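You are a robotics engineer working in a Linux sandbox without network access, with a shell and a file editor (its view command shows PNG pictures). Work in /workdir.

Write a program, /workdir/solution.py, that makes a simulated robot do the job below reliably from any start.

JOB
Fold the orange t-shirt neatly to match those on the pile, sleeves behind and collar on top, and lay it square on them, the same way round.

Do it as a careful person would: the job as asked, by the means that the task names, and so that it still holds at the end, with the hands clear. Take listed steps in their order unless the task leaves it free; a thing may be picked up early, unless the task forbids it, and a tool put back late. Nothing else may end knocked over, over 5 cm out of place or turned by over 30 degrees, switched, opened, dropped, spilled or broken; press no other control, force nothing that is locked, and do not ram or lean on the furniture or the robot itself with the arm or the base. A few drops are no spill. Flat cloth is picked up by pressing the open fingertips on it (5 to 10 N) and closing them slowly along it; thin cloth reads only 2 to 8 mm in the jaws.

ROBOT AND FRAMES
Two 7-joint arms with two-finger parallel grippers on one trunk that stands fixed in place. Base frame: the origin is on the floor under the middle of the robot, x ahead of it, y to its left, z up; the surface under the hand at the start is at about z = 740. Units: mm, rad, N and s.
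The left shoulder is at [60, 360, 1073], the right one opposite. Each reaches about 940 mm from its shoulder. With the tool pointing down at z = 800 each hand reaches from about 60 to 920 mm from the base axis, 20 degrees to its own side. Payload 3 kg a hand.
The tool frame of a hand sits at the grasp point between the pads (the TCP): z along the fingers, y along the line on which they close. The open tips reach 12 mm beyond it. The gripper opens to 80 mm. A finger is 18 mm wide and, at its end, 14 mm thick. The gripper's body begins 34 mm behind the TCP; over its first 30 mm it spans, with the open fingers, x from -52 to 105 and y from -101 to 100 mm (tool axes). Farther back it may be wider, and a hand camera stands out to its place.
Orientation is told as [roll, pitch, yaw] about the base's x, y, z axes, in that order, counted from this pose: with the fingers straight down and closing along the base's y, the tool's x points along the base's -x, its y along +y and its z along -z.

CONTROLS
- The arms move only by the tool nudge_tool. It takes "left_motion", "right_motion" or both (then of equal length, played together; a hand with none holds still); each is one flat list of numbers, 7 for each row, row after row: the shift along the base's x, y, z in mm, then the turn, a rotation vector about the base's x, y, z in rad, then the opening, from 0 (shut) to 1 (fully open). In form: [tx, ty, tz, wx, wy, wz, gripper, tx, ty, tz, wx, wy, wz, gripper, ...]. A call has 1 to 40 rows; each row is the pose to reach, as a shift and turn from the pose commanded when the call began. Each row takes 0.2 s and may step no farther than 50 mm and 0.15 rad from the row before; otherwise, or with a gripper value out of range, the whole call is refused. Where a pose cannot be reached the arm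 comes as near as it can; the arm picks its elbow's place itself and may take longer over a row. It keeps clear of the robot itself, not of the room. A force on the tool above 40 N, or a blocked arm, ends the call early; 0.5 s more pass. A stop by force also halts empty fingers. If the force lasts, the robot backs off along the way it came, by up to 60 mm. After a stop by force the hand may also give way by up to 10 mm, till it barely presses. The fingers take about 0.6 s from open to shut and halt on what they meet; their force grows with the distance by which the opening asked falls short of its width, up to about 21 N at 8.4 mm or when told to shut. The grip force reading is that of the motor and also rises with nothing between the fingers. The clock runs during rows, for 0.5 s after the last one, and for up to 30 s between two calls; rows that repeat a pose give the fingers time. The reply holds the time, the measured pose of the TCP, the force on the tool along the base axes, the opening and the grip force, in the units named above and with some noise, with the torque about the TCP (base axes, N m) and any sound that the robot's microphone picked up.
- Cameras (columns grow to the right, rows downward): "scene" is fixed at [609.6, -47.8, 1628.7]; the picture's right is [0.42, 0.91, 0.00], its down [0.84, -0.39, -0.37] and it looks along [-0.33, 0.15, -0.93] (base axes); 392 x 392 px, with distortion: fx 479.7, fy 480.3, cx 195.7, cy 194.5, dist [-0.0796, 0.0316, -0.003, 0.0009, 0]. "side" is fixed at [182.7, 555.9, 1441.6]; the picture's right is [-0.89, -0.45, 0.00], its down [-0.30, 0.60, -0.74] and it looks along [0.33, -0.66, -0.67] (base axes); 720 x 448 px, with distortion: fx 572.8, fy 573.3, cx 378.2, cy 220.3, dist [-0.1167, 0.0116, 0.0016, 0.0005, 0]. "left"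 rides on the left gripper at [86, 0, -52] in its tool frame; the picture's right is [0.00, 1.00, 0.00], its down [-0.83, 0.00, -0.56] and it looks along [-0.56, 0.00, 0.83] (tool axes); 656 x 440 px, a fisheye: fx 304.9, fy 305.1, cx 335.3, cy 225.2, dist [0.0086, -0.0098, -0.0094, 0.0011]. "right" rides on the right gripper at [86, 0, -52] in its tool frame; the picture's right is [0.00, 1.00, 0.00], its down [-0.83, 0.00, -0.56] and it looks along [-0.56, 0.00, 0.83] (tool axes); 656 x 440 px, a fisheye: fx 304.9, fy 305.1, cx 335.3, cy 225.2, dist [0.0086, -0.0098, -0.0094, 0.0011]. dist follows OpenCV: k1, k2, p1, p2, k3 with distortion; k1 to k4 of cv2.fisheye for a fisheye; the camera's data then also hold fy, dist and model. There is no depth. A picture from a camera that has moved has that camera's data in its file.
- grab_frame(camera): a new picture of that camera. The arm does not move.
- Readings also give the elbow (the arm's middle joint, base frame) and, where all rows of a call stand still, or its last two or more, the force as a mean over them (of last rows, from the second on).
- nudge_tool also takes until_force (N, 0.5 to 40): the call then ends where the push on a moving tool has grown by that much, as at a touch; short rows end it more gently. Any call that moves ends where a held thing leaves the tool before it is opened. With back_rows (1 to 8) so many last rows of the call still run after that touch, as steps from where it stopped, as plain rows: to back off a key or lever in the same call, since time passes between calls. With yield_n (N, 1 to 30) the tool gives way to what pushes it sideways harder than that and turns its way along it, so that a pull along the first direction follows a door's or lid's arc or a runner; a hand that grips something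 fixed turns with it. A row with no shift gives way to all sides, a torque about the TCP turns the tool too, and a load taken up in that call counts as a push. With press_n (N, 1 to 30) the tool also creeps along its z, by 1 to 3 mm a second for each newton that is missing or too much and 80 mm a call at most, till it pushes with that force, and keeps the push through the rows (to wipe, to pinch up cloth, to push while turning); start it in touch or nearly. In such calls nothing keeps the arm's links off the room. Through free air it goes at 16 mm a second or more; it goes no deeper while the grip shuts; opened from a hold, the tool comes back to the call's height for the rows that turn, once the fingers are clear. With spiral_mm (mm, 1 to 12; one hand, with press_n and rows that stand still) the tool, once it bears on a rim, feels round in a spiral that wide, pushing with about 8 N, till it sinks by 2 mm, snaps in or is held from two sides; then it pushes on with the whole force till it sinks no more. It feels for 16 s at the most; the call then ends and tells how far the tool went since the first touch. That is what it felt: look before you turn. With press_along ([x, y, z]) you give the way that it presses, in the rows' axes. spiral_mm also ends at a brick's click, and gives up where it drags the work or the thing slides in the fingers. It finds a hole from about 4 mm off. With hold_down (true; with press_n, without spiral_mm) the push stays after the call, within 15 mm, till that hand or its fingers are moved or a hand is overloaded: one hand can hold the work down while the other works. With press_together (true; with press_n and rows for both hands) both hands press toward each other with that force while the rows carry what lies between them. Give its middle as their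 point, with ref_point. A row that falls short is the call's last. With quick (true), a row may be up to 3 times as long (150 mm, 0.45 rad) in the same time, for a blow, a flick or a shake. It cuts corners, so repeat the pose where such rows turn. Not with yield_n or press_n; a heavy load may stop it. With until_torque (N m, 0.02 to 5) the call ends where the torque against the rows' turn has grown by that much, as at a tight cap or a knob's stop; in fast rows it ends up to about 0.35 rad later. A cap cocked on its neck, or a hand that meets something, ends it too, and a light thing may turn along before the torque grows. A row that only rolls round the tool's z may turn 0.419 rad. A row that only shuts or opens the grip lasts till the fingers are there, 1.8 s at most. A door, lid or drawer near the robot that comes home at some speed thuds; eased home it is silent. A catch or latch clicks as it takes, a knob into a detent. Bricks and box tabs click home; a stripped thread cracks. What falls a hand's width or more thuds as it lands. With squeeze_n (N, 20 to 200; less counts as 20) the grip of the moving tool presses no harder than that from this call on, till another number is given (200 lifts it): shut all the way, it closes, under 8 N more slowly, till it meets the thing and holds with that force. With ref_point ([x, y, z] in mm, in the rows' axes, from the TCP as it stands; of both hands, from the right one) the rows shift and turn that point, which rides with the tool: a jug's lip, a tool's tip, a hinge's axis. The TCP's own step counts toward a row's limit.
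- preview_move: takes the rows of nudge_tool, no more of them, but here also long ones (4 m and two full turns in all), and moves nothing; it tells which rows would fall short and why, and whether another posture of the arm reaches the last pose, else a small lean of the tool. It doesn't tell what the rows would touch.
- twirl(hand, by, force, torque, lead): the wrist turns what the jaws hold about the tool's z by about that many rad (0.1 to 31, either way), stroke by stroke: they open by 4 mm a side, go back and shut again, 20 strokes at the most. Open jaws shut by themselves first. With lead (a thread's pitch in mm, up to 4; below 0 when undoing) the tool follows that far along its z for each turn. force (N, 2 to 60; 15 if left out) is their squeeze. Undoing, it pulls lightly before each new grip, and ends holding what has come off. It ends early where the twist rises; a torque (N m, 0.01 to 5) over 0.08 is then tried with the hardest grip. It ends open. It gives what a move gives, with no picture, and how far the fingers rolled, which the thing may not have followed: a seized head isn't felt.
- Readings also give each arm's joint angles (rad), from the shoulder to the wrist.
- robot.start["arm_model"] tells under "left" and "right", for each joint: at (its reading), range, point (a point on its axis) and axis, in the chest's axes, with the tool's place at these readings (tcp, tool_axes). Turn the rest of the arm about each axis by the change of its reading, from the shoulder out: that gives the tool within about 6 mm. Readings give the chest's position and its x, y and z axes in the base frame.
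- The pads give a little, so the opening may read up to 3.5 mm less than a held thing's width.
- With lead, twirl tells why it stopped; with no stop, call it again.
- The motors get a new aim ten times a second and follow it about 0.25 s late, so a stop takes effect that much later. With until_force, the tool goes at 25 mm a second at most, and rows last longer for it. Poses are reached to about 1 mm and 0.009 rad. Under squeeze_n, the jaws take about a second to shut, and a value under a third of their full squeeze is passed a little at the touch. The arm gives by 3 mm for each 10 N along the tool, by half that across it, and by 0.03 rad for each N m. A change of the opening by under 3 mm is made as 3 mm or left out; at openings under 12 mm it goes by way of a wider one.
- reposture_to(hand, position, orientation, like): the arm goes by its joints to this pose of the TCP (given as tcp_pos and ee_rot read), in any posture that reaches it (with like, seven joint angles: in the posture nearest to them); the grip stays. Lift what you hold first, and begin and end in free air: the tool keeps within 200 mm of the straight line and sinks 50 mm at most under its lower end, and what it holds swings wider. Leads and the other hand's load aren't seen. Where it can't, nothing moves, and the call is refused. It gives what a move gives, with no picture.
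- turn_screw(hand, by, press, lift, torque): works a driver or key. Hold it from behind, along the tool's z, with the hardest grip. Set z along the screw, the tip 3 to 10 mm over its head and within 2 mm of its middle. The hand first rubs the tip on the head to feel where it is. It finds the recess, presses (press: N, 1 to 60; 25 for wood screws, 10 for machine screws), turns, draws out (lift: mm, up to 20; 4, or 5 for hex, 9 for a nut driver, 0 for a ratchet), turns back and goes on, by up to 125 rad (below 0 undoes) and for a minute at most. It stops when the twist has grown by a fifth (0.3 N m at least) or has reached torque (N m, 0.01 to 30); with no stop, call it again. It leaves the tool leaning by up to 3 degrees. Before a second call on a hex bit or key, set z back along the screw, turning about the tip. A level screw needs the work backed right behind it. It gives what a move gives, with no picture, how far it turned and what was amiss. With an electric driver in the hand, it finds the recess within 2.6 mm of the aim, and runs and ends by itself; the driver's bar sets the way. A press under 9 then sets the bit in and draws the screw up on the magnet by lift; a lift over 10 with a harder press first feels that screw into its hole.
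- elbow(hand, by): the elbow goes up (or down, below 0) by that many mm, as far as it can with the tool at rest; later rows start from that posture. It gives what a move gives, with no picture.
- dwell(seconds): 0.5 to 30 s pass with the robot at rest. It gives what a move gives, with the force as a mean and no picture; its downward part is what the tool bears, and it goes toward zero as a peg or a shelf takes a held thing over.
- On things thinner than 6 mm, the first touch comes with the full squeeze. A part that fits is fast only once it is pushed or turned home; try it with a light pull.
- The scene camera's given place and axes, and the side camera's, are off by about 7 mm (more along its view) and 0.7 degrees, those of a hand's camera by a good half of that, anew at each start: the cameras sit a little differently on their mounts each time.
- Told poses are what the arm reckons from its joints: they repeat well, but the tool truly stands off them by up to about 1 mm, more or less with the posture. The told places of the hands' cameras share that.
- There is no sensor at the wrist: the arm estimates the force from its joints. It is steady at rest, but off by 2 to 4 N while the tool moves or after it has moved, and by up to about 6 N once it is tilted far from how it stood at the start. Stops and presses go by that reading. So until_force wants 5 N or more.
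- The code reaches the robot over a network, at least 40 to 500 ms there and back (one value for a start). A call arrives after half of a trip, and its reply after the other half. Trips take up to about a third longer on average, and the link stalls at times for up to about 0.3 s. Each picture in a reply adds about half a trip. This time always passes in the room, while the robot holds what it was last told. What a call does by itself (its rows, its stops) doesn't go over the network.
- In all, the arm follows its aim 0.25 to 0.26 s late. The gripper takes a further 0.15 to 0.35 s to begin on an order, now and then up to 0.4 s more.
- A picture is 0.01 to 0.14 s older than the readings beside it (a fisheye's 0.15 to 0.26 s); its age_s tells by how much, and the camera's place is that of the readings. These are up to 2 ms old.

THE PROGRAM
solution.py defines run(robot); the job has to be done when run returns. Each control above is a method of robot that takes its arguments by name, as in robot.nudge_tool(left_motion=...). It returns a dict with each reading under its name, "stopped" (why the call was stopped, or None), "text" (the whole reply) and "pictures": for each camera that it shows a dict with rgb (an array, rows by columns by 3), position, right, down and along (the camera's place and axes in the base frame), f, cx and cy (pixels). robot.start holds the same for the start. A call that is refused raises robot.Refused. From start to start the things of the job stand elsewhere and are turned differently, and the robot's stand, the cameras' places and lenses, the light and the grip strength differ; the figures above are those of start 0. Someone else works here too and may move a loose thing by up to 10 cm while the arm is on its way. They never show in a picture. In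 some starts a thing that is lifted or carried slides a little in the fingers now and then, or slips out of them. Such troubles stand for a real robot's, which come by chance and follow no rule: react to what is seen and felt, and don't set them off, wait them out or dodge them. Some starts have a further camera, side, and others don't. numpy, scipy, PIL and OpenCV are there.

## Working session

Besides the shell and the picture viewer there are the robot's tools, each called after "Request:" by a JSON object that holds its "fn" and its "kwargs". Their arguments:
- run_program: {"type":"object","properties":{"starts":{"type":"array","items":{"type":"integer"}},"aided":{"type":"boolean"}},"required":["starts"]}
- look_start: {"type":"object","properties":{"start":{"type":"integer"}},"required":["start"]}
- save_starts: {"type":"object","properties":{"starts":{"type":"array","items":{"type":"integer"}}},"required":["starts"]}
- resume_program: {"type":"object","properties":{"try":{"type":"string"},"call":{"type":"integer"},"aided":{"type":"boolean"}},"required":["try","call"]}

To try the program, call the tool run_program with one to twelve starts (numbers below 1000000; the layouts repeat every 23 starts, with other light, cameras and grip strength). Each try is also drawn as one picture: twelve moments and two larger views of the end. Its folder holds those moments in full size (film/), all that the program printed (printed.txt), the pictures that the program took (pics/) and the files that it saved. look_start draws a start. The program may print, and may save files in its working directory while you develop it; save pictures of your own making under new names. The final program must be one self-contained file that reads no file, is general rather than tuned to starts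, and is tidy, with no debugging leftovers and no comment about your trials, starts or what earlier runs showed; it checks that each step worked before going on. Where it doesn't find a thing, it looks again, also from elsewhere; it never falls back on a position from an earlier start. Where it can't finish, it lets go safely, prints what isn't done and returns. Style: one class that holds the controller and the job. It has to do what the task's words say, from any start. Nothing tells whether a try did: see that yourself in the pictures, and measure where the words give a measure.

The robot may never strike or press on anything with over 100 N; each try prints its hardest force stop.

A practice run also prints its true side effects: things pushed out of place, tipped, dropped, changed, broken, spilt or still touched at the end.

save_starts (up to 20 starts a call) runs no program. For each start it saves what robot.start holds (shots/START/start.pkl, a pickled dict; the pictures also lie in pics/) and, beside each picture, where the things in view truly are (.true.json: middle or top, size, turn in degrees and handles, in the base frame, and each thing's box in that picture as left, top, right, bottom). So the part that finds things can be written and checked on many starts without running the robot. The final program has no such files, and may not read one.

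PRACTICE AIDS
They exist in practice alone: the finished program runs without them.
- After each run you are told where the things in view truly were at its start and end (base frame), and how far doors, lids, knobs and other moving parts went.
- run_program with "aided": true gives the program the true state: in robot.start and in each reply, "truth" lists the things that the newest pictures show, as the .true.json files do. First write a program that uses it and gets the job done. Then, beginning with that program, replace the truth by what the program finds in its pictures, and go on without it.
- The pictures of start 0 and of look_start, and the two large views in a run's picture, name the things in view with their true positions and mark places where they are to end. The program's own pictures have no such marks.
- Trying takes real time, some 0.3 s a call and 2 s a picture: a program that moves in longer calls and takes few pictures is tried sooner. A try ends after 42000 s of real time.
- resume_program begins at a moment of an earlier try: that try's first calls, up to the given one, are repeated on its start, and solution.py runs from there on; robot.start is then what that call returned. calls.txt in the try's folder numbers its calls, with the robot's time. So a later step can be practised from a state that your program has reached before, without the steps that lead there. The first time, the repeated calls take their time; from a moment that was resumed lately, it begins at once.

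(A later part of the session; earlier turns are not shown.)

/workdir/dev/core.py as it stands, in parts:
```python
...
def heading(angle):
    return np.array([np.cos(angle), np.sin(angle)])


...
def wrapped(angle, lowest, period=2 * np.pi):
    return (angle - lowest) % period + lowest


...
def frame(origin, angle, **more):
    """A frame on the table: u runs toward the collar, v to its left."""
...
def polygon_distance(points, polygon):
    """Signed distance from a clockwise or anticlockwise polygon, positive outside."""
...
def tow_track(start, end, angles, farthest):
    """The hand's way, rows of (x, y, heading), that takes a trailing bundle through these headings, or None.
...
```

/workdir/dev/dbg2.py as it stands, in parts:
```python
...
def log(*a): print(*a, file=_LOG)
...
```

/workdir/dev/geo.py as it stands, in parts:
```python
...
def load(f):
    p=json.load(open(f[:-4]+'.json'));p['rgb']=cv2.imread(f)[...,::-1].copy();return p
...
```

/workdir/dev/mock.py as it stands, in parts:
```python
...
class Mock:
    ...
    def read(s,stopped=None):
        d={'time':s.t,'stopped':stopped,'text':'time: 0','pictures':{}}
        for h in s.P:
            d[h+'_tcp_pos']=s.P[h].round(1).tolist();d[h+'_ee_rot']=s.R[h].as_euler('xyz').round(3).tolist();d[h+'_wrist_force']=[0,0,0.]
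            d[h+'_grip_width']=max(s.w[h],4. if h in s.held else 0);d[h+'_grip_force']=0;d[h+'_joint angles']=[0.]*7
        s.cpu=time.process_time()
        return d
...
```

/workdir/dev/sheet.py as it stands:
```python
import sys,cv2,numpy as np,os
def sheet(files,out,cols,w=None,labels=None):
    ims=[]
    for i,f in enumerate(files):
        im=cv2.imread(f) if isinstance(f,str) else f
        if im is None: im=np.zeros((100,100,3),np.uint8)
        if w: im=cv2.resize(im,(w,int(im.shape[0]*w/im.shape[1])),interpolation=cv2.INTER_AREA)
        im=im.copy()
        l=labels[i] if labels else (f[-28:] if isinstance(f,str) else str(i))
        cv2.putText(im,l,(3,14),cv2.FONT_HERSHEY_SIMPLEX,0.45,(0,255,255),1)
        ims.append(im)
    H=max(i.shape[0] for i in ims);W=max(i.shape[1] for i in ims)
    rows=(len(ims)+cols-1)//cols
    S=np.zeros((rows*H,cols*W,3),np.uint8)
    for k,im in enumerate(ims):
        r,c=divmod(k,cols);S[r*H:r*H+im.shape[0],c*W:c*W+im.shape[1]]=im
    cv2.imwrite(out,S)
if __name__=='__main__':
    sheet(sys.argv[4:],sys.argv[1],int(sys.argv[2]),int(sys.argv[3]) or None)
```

View /tmp/a.png

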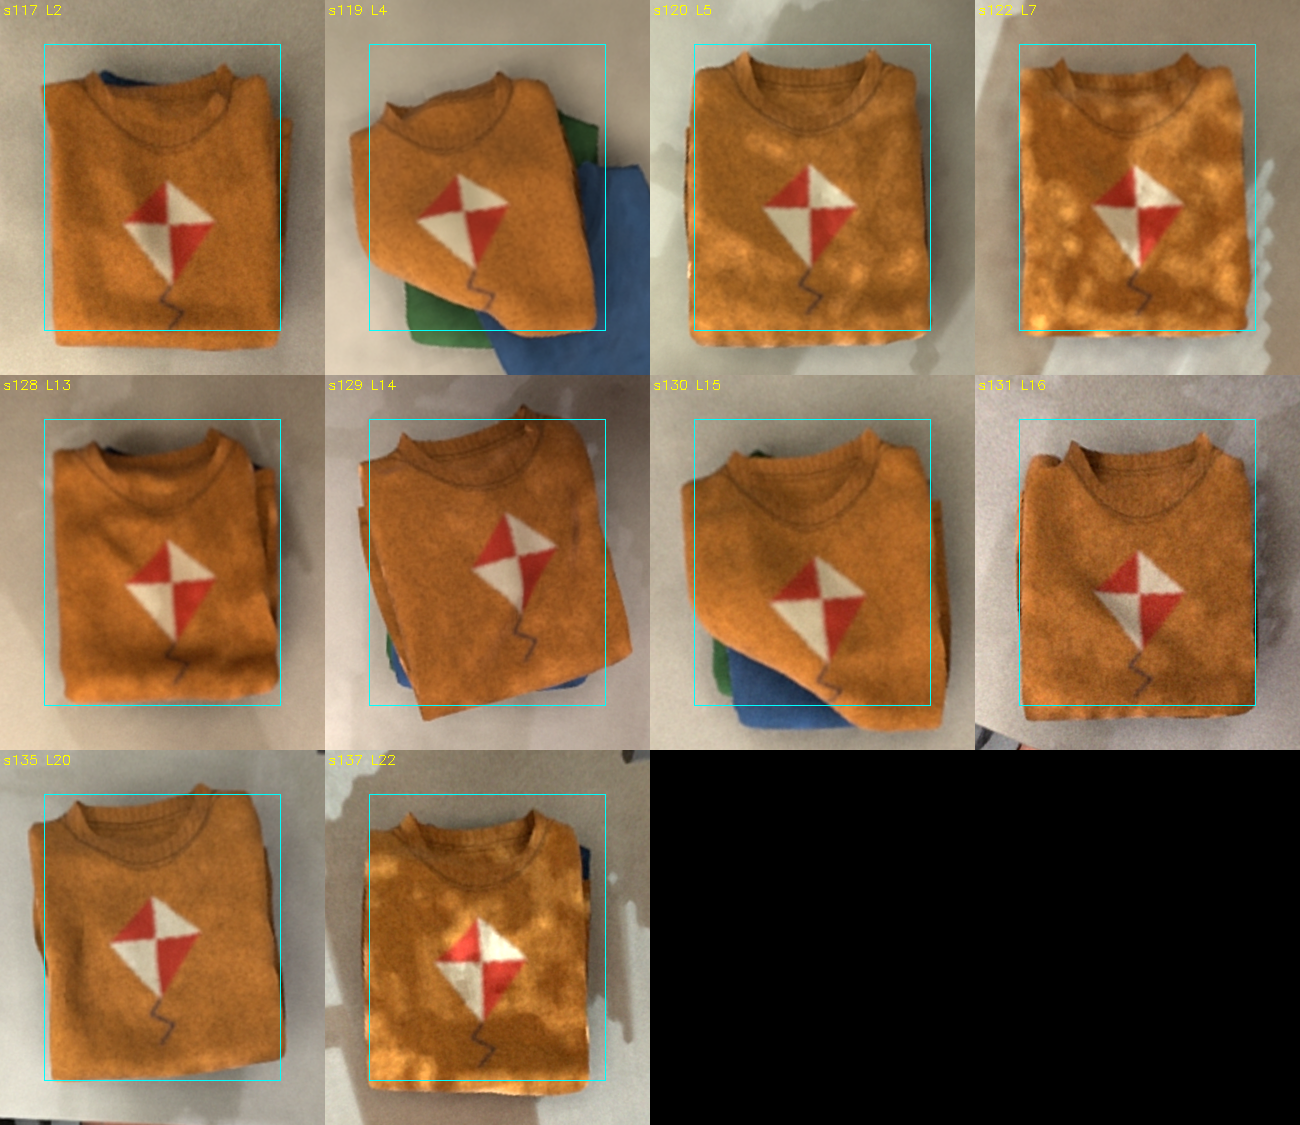

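```bash
cd /workdir && for s in 119 130 128 129; do echo "== $s"; n=$(grep -n "edge \[" runs/012_start$s/log.txt | head -1 | cut -d: -f1); sed -n "$((n-5)),$((n+19))p" runs/012_start$s/log.txt | grep -v grab_frame | cut -c1-200; done
```

```text
== 119
   survey {'origin': [549.0, 43.7], 'angle': 190.3, 'length': 227.1, 'width': 188.6, 'taper': -8.1, 'ragged': 0.8, 'collar': 2.4, 'jut': 2.4, 'stage': 3}
#55 t=117.5 real=2265 rows=10  | l [479.4, 464.6, 1000.0] r[0, 0, 0] Fz-1.1 w79.9 g0 j[0.5, -0.3, -0.8, 2.5, -0.3, 0.9, -0.0]
pile {'origin': [394.3, -384.0], 'angle': -19.4, 'length': 213.9, 'width': 174.3, 'taper': 15.1, 'ragged': 1.2, 'collar': -0.5, 'jut': 1.6}
   edge [  3. -92.] offset 631
#57 t=122.1 real=2277 rows=18  | r [517.4, 125.6, 806.1] r[8, 0, 122] Fz-0.1 w50.0 g0 j[0.4, 0.8, 0.4, 1.6, -0.4, 1.0, -1.1]
   drift right [1.5 1.9]
#59 t=123.5 real=2292 rows=2  | r [518.5, 127.7, 770.5] r[8, 0, 122] Fz0.7 w50.0 g0 j[0.5, 0.9, 0.4, 1.5, -0.4, 0.9, -1.1]
#60 t=129.6 real=2509 rows=26  | r [498.6, 114.9, 758.5] r[8, 0, 122] Fz8.0 w7.4 g22 j[0.5, 0.9, 0.4, 1.6, -0.4, 0.8, -1.1]
#61 t=131.3 real=2576 rows=5  | r [497.1, 113.5, 762.0] r[8, 0, 122] Fz0.9 w7.3 g22 j[0.5, 0.9, 0.4, 1.7, -0.4, 0.8, -1.1]
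   pinched right
   way 312 [[490.4, 103.7, -0.0], [653.6, -36.8, -0.9], [801.8, -190.0, -1.5], [808.9, -426.4, -2.1], [626.7, -434.2, -3.4], [386.7, -463.4, -3.7]]
#62 t=132.3 real=2618 rows=2  | r [488.6, 102.2, 797.7] r[0, 0, 122] Fz-0.4 w7.3 g21 j[0.4, 0.7, 0.4, 1.9, -0.4, 0.7, -1.0]
#63 t=141.0 real=3023 rows=40  | r [663.2, -471.7, 846.6] r[0, 0, -56] Fz-0.9 w6.4 g18 j[0.1, 0.5, -0.3, 2.0, 0.2, 0.7, 0.7]
#64 t=142.0 real=3075 rows=1  | r [646.9, -456.0, 852.5] r[0, 0, -64] Fz-1.1 w6.4 g18 j[0.1, 0.5, -0.3, 2.0, 0.2, 0.6, 0.8]
   drift right [ 3.5 -6.9]
#66 t=145.8 real=3249 rows=13  | r [386.6, -462.5, 808.5] r[0, 0, -87] Fz-0.1 w6.4 g19 j[0.2, 0.1, -0.4, 2.9, 0.3, 0.2, 1.0]
   laid
#67 t=147.9 real=3324 rows=4  | r [367.5, -463.3, 808.4] r[0, 0, -87] Fz-1.9 w43.5 g0 j[0.2, 0.1, -0.5, 2.9, 0.2, 0.1, 1.1]
#68 t=149.2 real=3361 rows=3  | r [357.6, -463.8, 878.2] r[0, 0, -87] Fz-0.7 w43.5 g0 j[0.1, -0.3, -0.6, 3.0, -0.4, 0.5, 1.5]
#69 t=152.4 real=3370 rows=13  | r [486.3, -419.5, 1042.9] r[0, 19, 0] Fz-0.3 w79.5 g0 j[0.7, -0.2, -0.8, 2.2, -0.1, 1.4, -0.0]
== 130
   survey {'origin': [544.0, 62.6], 'angle': 175.6, 'length': 235.7, 'width': 190.0, 'taper': -11.4, 'ragged': 1.6, 'collar': 6.9, 'jut': 5.1, 'stage': 3}
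#60 t=123.9 real=2531 rows=10  | l [478.9, 482.5, 999.0] r[0, 0, 0] Fz-0.6 w79.9 g0 j[0.8, -0.5, -1.1, 2.5, -0.5, 1.0, 0.1]
pile {'origin': [396.8, -368.2], 'angle': -12.3, 'length': 223.4, 'width': 181.7, 'taper': 16.0, 'ragged': 1.3, 'collar': -0.9, 'jut': 1.6}
   edge [  6. -89.] offset 641
#62 t=128.5 real=2547 rows=16  | r [529.8, 146.8, 803.0] r[8, 0, 107] Fz0.8 w50.2 g0 j[0.5, 0.9, 0.4, 1.5, -0.3, 1.0, -0.9]
   drift right [ 9.1 -2.5]
#64 t=130.3 real=2566 rows=2  | r [538.7, 143.5, 767.8] r[8, 0, 107] Fz1.4 w50.2 g0 j[0.5, 1.0, 0.4, 1.4, -0.3, 0.9, -0.9]
#65 t=136.7 real=2842 rows=26  | r [516.7, 137.1, 760.0] r[8, 0, 107] Fz7.5 w7.6 g24 j[0.5, 0.9, 0.4, 1.5, -0.3, 0.9, -0.9]
#66 t=138.4 real=2927 rows=5  | r [515.2, 136.2, 764.8] r[8, 0, 107] Fz0.5 w7.6 g24 j[0.5, 0.9, 0.4, 1.5, -0.3, 0.9, -0.9]
   pinched right
   way 300 [[505.9, 128.3, -0.0], [689.8, 55.4, -0.6], [780.3, -137.4, -1.4], [813.3, -366.6, -1.8], [629.7, -378.8, -3.1], [403.7, -445.3, -3.3]]
#67 t=139.9 real=2988 rows=2  | r [503.9, 127.6, 797.8] r[1, 0, 107] Fz0.7 w7.6 g23 j[0.5, 0.8, 0.4, 1.7, -0.4, 0.7, -0.8]
#68 t=148.1 real=3329 rows=37  | r [663.4, -410.2, 848.2] r[1, 0, -55] Fz-0.2 w6.9 g21 j[0.2, 0.5, -0.2, 2.0, 0.2, 0.6, 0.7]
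   drift right [ 0.1 -4.4]
#70 t=152.1 real=3481 rows=13  | r [402.2, -446.3, 805.7] r[1, 0, -80] Fz2.7 w6.9 g21 j[0.2, 0.1, -0.4, 2.9, 0.3, 0.2, 0.9]
   laid
#71 t=154.3 real=3544 rows=4  | r [384.2, -449.0, 805.2] r[1, 0, -80] Fz2.5 w43.9 g0 j[0.2, 0.1, -0.4, 2.9, 0.3, 0.1, 0.9]
#72 t=155.7 real=3570 rows=3  | r [373.3, -450.5, 874.5] r[1, 0, -80] Fz-0.4 w43.9 g0 j[0.2, -0.3, -0.6, 3.0, -0.3, 0.4, 1.4]
#73 t=158.9 real=3576 rows=12  | r [503.0, -400.7, 1038.8] r[0, 19, 0] Fz1.1 w79.9 g0 j[0.7, -0.1, -0.7, 2.2, -0.1, 1.4, -0.0]
#75 t=160.5 real=3581 rows=2  | r [529.1, -401.0, 1039.3] r[1, 19, 0] Fz1.6 w79.9 g0 j[0.6, 0.0, -0.7, 2.1, -0.0, 1.4, -0.1]
== 128
   survey {'origin': [547.4, -13.1], 'angle': 177.0, 'length': 218.8, 'width': 178.6, 'taper': 6.3, 'ragged': 2.9, 'collar': 17.4, 'jut': 3.7, 'stage': 3}
#57 t=114.4 real=2165 rows=9  | l [479.3, 407.1, 996.9] r[0, 0, 0] Fz-0.4 w80.0 g0 j[0.7, -0.4, -0.8, 2.6, -0.4, 0.9, 0.2]
pile {'origin': [356.7, -402.1], 'angle': -24.3, 'length': 214.4, 'width': 174.3, 'taper': 16.0, 'ragged': 1.3, 'collar': 0.4, 'jut': 1.8}
   edge [  7. -83.] offset 606
#59 t=118.9 real=2179 rows=16  | r [530.0, 64.6, 807.4] r[8, 0, 109] Fz-1.8 w50.1 g0 j[0.4, 0.7, 0.3, 1.8, -0.2, 0.8, -1.1]
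   drift right [ 1.9 -0.2]
#61 t=120.6 real=2199 rows=2  | r [532.5, 64.7, 771.1] r[8, 0, 109] Fz0.8 w50.1 g0 j[0.4, 0.8, 0.3, 1.7, -0.2, 0.8, -1.0]
#62 t=126.9 real=2422 rows=26  | r [510.4, 57.4, 759.0] r[7, 0, 109] Fz7.1 w9.0 g20 j[0.4, 0.8, 0.3, 1.8, -0.2, 0.7, -1.0]
#63 t=128.7 real=2482 rows=5  | r [508.3, 56.5, 761.2] r[8, 0, 109] Fz-0.5 w8.8 g22 j[0.4, 0.8, 0.3, 1.8, -0.2, 0.7, -1.0]
   pinched right
   way 324 [[497.7, 47.4, -0.0], [704.4, -31.3, -0.6], [802.7, -224.2, -1.5], [808.5, -473.9, -2.0], [613.9, -451.2, -3.4], [355.6, -475.7, -3.5]]
#64 t=130.1 real=2542 rows=3  | r [497.4, 46.8, 801.0] r[0, 0, 109] Fz-2.3 w8.5 g21 j[0.5, 0.6, 0.3, 2.0, -0.3, 0.6, -0.9]
#65 t=139.0 real=2969 rows=40  | r [661.1, -506.2, 839.1] r[0, 0, -59] Fz-1.0 w7.5 g20 j[0.1, 0.6, -0.4, 1.9, 0.3, 0.7, 0.6]
#66 t=140.4 real=3032 rows=3  | r [617.6, -460.1, 851.8] r[0, 0, -82] Fz0.0 w7.5 g20 j[0.3, 0.4, -0.5, 2.2, 0.3, 0.6, 1.0]
   drift right [ 2.3 -1.8]
#68 t=144.1 real=3210 rows=12  | r [355.3, -476.3, 807.6] r[0, 0, -93] Fz1.2 w7.5 g19 j[0.4, 0.1, -0.7, 3.0, 0.3, 0.1, 1.0]
   laid
#69 t=146.1 real=3280 rows=4  | r [336.6, -475.3, 807.7] r[0, 0, -93] Fz0.1 w44.6 g1 j[0.4, 0.0, -0.7, 3.0, 0.1, 0.1, 1.1]
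#70 t=147.7 real=3310 rows=3  | r [326.5, -475.4, 878.3] r[0, 0, -93] Fz-1.4 w44.5 g0 j[0.2, -0.5, -0.8, 3.0, -0.7, 0.5, 1.7]
#71 t=151.3 real=3319 rows=14  | r [445.0, -446.6, 1043.1] r[0, 19, 0] Fz-0.6 w80.0 g0 j[1.0, -0.5, -1.1, 2.3, -0.4, 1.4, 0.2]
== 129
   survey {'origin': [538.2, -28.3], 'angle': 191.5, 'length': 227.3, 'width': 181.5, 'taper': 0.3, 'ragged': 0.7, 'collar': 9.9, 'jut': 3.0, 'stage': 3}
#54 t=101.6 real=1982 rows=10  | l [478.3, 392.6, 995.8] r[0, 0, 0] Fz-0.2 w80.0 g0 j[0.4, -0.3, -0.4, 2.6, -0.2, 0.8, 0.1]
pile {'origin': [306.0, -474.0], 'angle': 6.2, 'length': 213.7, 'width': 173.9, 'taper': 16.0, 'ragged': 1.2, 'collar': 2.5, 'jut': 1.6}
   edge [  1. -87.] offset 599
#56 t=106.1 real=1994 rows=18  | r [506.3, 47.5, 803.3] r[8, 0, 123] Fz2.1 w49.6 g0 j[0.7, 0.6, 0.1, 1.9, -0.0, 0.8, -1.4]
   drift right [ 0.2 13.3]
#58 t=107.2 real=2012 rows=2  | r [506.8, 61.0, 768.0] r[8, 0, 123] Fz3.0 w49.6 g0 j[0.7, 0.7, 0.1, 1.8, -0.0, 0.8, -1.4]
#59 t=111.9 real=2151 rows=26 stopped in row 19 (right hand): the held thing left the tool; the commanded pose is now the measured one | r [494.3, 52.6, 760.0] r[8, 0, 123] Fz4.2 w10.2 g2 j[0.7, 0.7, 
   TEXT ['stopped in row 19 (right hand): the held thing left the tool; the commanded pose is now the measured one']
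#60 t=113.9 real=2219 rows=5  | r [493.7, 52.6, 758.2] r[8, 0, 123] Fz8.9 w4.0 g38 j[0.7, 0.7, 0.1, 1.9, -0.0, 0.7, -1.4]
#61 t=115.5 real=2271 rows=5  | r [493.1, 52.1, 762.7] r[8, 0, 123] Fz0.9 w4.0 g37 j[0.7, 0.7, 0.1, 1.9, -0.0, 0.7, -1.4]
   pinched right
   way 258 [[485.7, 41.2, -0.0], [561.3, -114.9, -1.1], [736.5, -246.3, -1.3], [691.4, -387.8, -2.3], [488.5, -404.4, -3.2], [324.6, -547.6, -3.2]]
#62 t=116.5 real=2306 rows=2  | r [485.4, 41.2, 798.8] r[0, 0, 123] Fz0.2 w3.9 g37 j[0.7, 0.6, 0.1, 2.1, -0.1, 0.5, -1.3]
#63 t=123.8 real=2551 rows=34  | r [558.5, -371.0, 848.7] r[0, 0, -55] Fz0.5 w3.3 g34 j[0.7, 0.3, -0.7, 2.4, 0.5, 0.5, 0.6]
   drift right [ 4.4 -2.2]
#65 t=128.1 real=2733 rows=13  | r [324.5, -547.9, 804.9] r[0, 0, -62] Fz1.9 w3.3 g34 j[0.4, 0.1, -0.8, 2.9, 0.6, 0.2, 0.0]
   laid
#66 t=130.2 real=2844 rows=4  | r [307.8, -557.1, 804.8] r[0, 0, -62] Fz3.3 w44.2 g0 j[0.4, 0.1, -0.9, 2.9, 0.6, 0.2, -0.0]
#67 t=132.9 real=2950 rows=3  | r [299.0, -561.5, 875.0] r[0, 0, -62] Fz1.1 w44.2 g0 j[1.3, 0.9, -1.7, 2.9, 1.2, 1.0, -0.4]
#68 t=135.5 real=2957 rows=10  | r [405.8, -461.6, 1039.9] r[0, 19, 0] Fz1.5 w80.0 g0 j[1.6, 0.9, -2.0, 2.4, 0.6, 1.5, -0.8]
```

View /workdir/runs/012_start119/film.png

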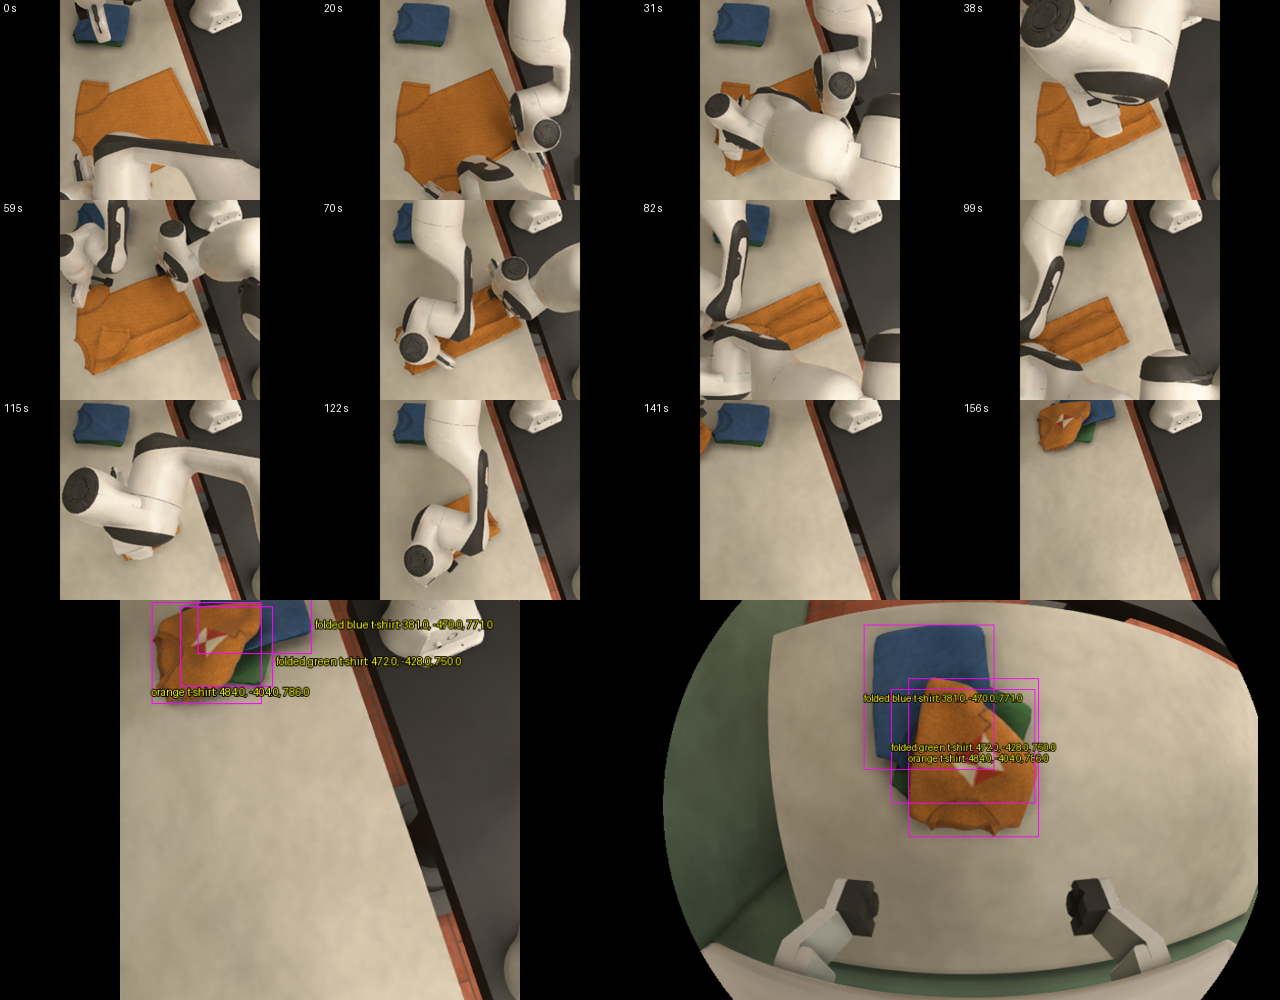

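```bash
cd /workdir && cat > dev/contact.py <<'E'
import sys,re,ast,glob; sys.path.insert(0,'/workdir/dev')
import numpy as np, core, core_r4
from core import *
def D(l): return ast.literal_eval(re.search(r'\{.*\}',l)[0])
def pos(L,i):
    while not re.match(r'#\d+ t=',L[i]) or '| r' not in L[i]: i-=1
    return np.array(ast.literal_eval(re.search(r'\| r (\[[^\]]*\])',L[i])[1])[:2])
def F(d): 
    f=frame(d['origin'],np.radians(d['angle']),length=d['length'],width=d['width'],taper=d['taper']);f.middle=f.world([d['length']/2,0]);return f
def case(d):
    L=open(d+'/log.txt').read().split('\n')
    I=[k for k,l in enumerate(L) if 'survey' in l and "'stage': 3" in l]
    if not I: return None
    b=F(D(L[I[0]]));p=F(D([l for l in L[I[0]:] if l.startswith('pile')][0]))
    i=[k for k,l in enumerate(L) if 'pinched' in l and k>I[0]][0];j=[k for k,l in enumerate(L) if 'laid' in l and k>i][0]
    return b,p,pos(L,i),pos(L,j),L
def first_contact(track,p,turn):
    """track rows x,y,turn so far; the bundle as a rigid box behind the hand"""
    P=np.array([[0,-92],[214,-92],[214,92],[0,92.]])
    edge=np.vstack([np.column_stack([np.full(38,-27),np.linspace(-22,165,38)]),np.column_stack([np.linspace(-27,195,45),np.full(45,-22)])])
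    for x,y,t in track:
        E=p.local(frame([x,y],p.angle-turn+t).world(edge));inside=polygon_distance(E,P)<0
        if inside.any():
            k=np.flatnonzero(inside);k=k[len(k)//2]
            return 'hand %s lag %3.0f  contact on bundle %s at pile %s'%(p.local([x,y]).round(),np.degrees(t-turn),edge[k].round(),E[k].round())
if __name__=='__main__':
  for d in sorted(glob.glob('runs/011_start*'))+sorted(glob.glob('runs/012_start*')):
    c=case(d)
    if not c: continue
    b,p,held,end,L=c;turn=wrapped(p.angle-b.angle,-1.5*np.pi);first=b.angle+np.pi+0.61
    tr=tow_track(held-14*heading(b.angle+np.pi+0.76),end,first+turn*np.linspace(0,1,25),max(820,p.world([p.length,0])[0]+210))
    tr[:,2]-=first
    print(d[5:].ljust(13),'pile ang %4.0f'%np.degrees(p.angle),first_contact(tr,p,turn),'maxx %.0f'%tr[:,0].max(),'r %.0f'%np.linalg.norm(tr[:,:2]-[60,-360],axis=1).max())
E
python3 dev/contact.py; python3 - <<'E'
import sys,glob; sys.path.insert(0,'/workdir/dev')
from sheet import sheet; from geo import load
ims=[];lab=[]
for s in (119,130,128,137,120,131):
    F=[f for f in sorted(glob.glob(f'/workdir/runs/012_start{s}/pics/*_right.png')) if 880<load(f)['position'][2]<930][-1]
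    ims.append(F);lab.append(str(s))
sheet(ims,'/tmp/a.png',3,480,lab)
E
```

```text
011_start0    pile ang   22 hand [239.  74.] lag   0  contact on bundle [-27.   3.] at pile [212.  77.] maxx 771 r 753
011_start1    pile ang   -1 hand [249.  49.] lag  10  contact on bundle [-27.  49.] at pile [214.  92.] maxx 875 r 844
011_start11   pile ang    1 hand [241.  73.] lag   1  contact on bundle [-27.   3.] at pile [214.  76.] maxx 782 r 732
011_start12   pile ang  -28 hand [240.  78.] lag   0  contact on bundle [-27.  -2.] at pile [213.  76.] maxx 812 r 753
011_start17   pile ang   15 hand [240.  79.] lag   0  contact on bundle [-27.  -2.] at pile [213.  77.] maxx 732 r 689
011_start18   pile ang   -1 hand [241.  64.] lag   4  contact on bundle [-27.  13.] at pile [213.  75.] maxx 916 r 864
011_start19   pile ang   33 hand [239.  79.] lag   0  contact on bundle [-27.  -2.] at pile [212.  77.] maxx 787 r 755
011_start21   pile ang    3 hand [240.  79.] lag   0  contact on bundle [-27.  -2.] at pile [213.  77.] maxx 802 r 755
011_start3    pile ang  -11 hand [371.  10.] lag  61  contact on bundle [-27. 165.] at pile [214.  67.] maxx 819 r 761
011_start6    pile ang   13 hand [239.  78.] lag   0  contact on bundle [-27.  -2.] at pile [212.  76.] maxx 748 r 717
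011_start8    pile ang   26 hand [241.  81.] lag   1  contact on bundle [-27.   3.] at pile [214.  84.] maxx 847 r 792
012_start117  pile ang    3 hand [239.  82.] lag   1  contact on bundle [-27.  -2.] at pile [212.  80.] maxx 798 r 753
012_start119  pile ang  -19 hand [370.  10.] lag  61  contact on bundle [-27. 165.] at pile [212.  65.] maxx 815 r 762
012_start120  pile ang   28 hand [237.  77.] lag   0  contact on bundle [-27.  -2.] at pile [210.  75.] maxx 804 r 767
012_start122  pile ang   25 hand [237.  81.] lag   0  contact on bundle [-27.  -2.] at pile [210.  79.] maxx 787 r 755
012_start128  pile ang  -24 hand [241.  69.] lag   3  contact on bundle [-27.  18.] at pile [213.  86.] maxx 815 r 764
012_start129  pile ang    6 hand [238.  81.] lag   1  contact on bundle [-27.  -2.] at pile [211.  79.] maxx 797 r 740
012_start130  pile ang  -12 hand [367.  12.] lag  59  contact on bundle [-27. 165.] at pile [212.  75.] maxx 819 r 761
012_start131  pile ang   23 hand [238.  77.] lag   0  contact on bundle [-27.  -2.] at pile [211.  75.] maxx 717 r 699
012_start135  pile ang    4 hand [240.  83.] lag   1  contact on bundle [-27.  -2.] at pile [213.  81.] maxx 767 r 721
012_start137  pile ang  -10 hand [370.  17.] lag  61  contact on bundle [-27. 165.] at pile [212.  74.] maxx 870 r 827
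```

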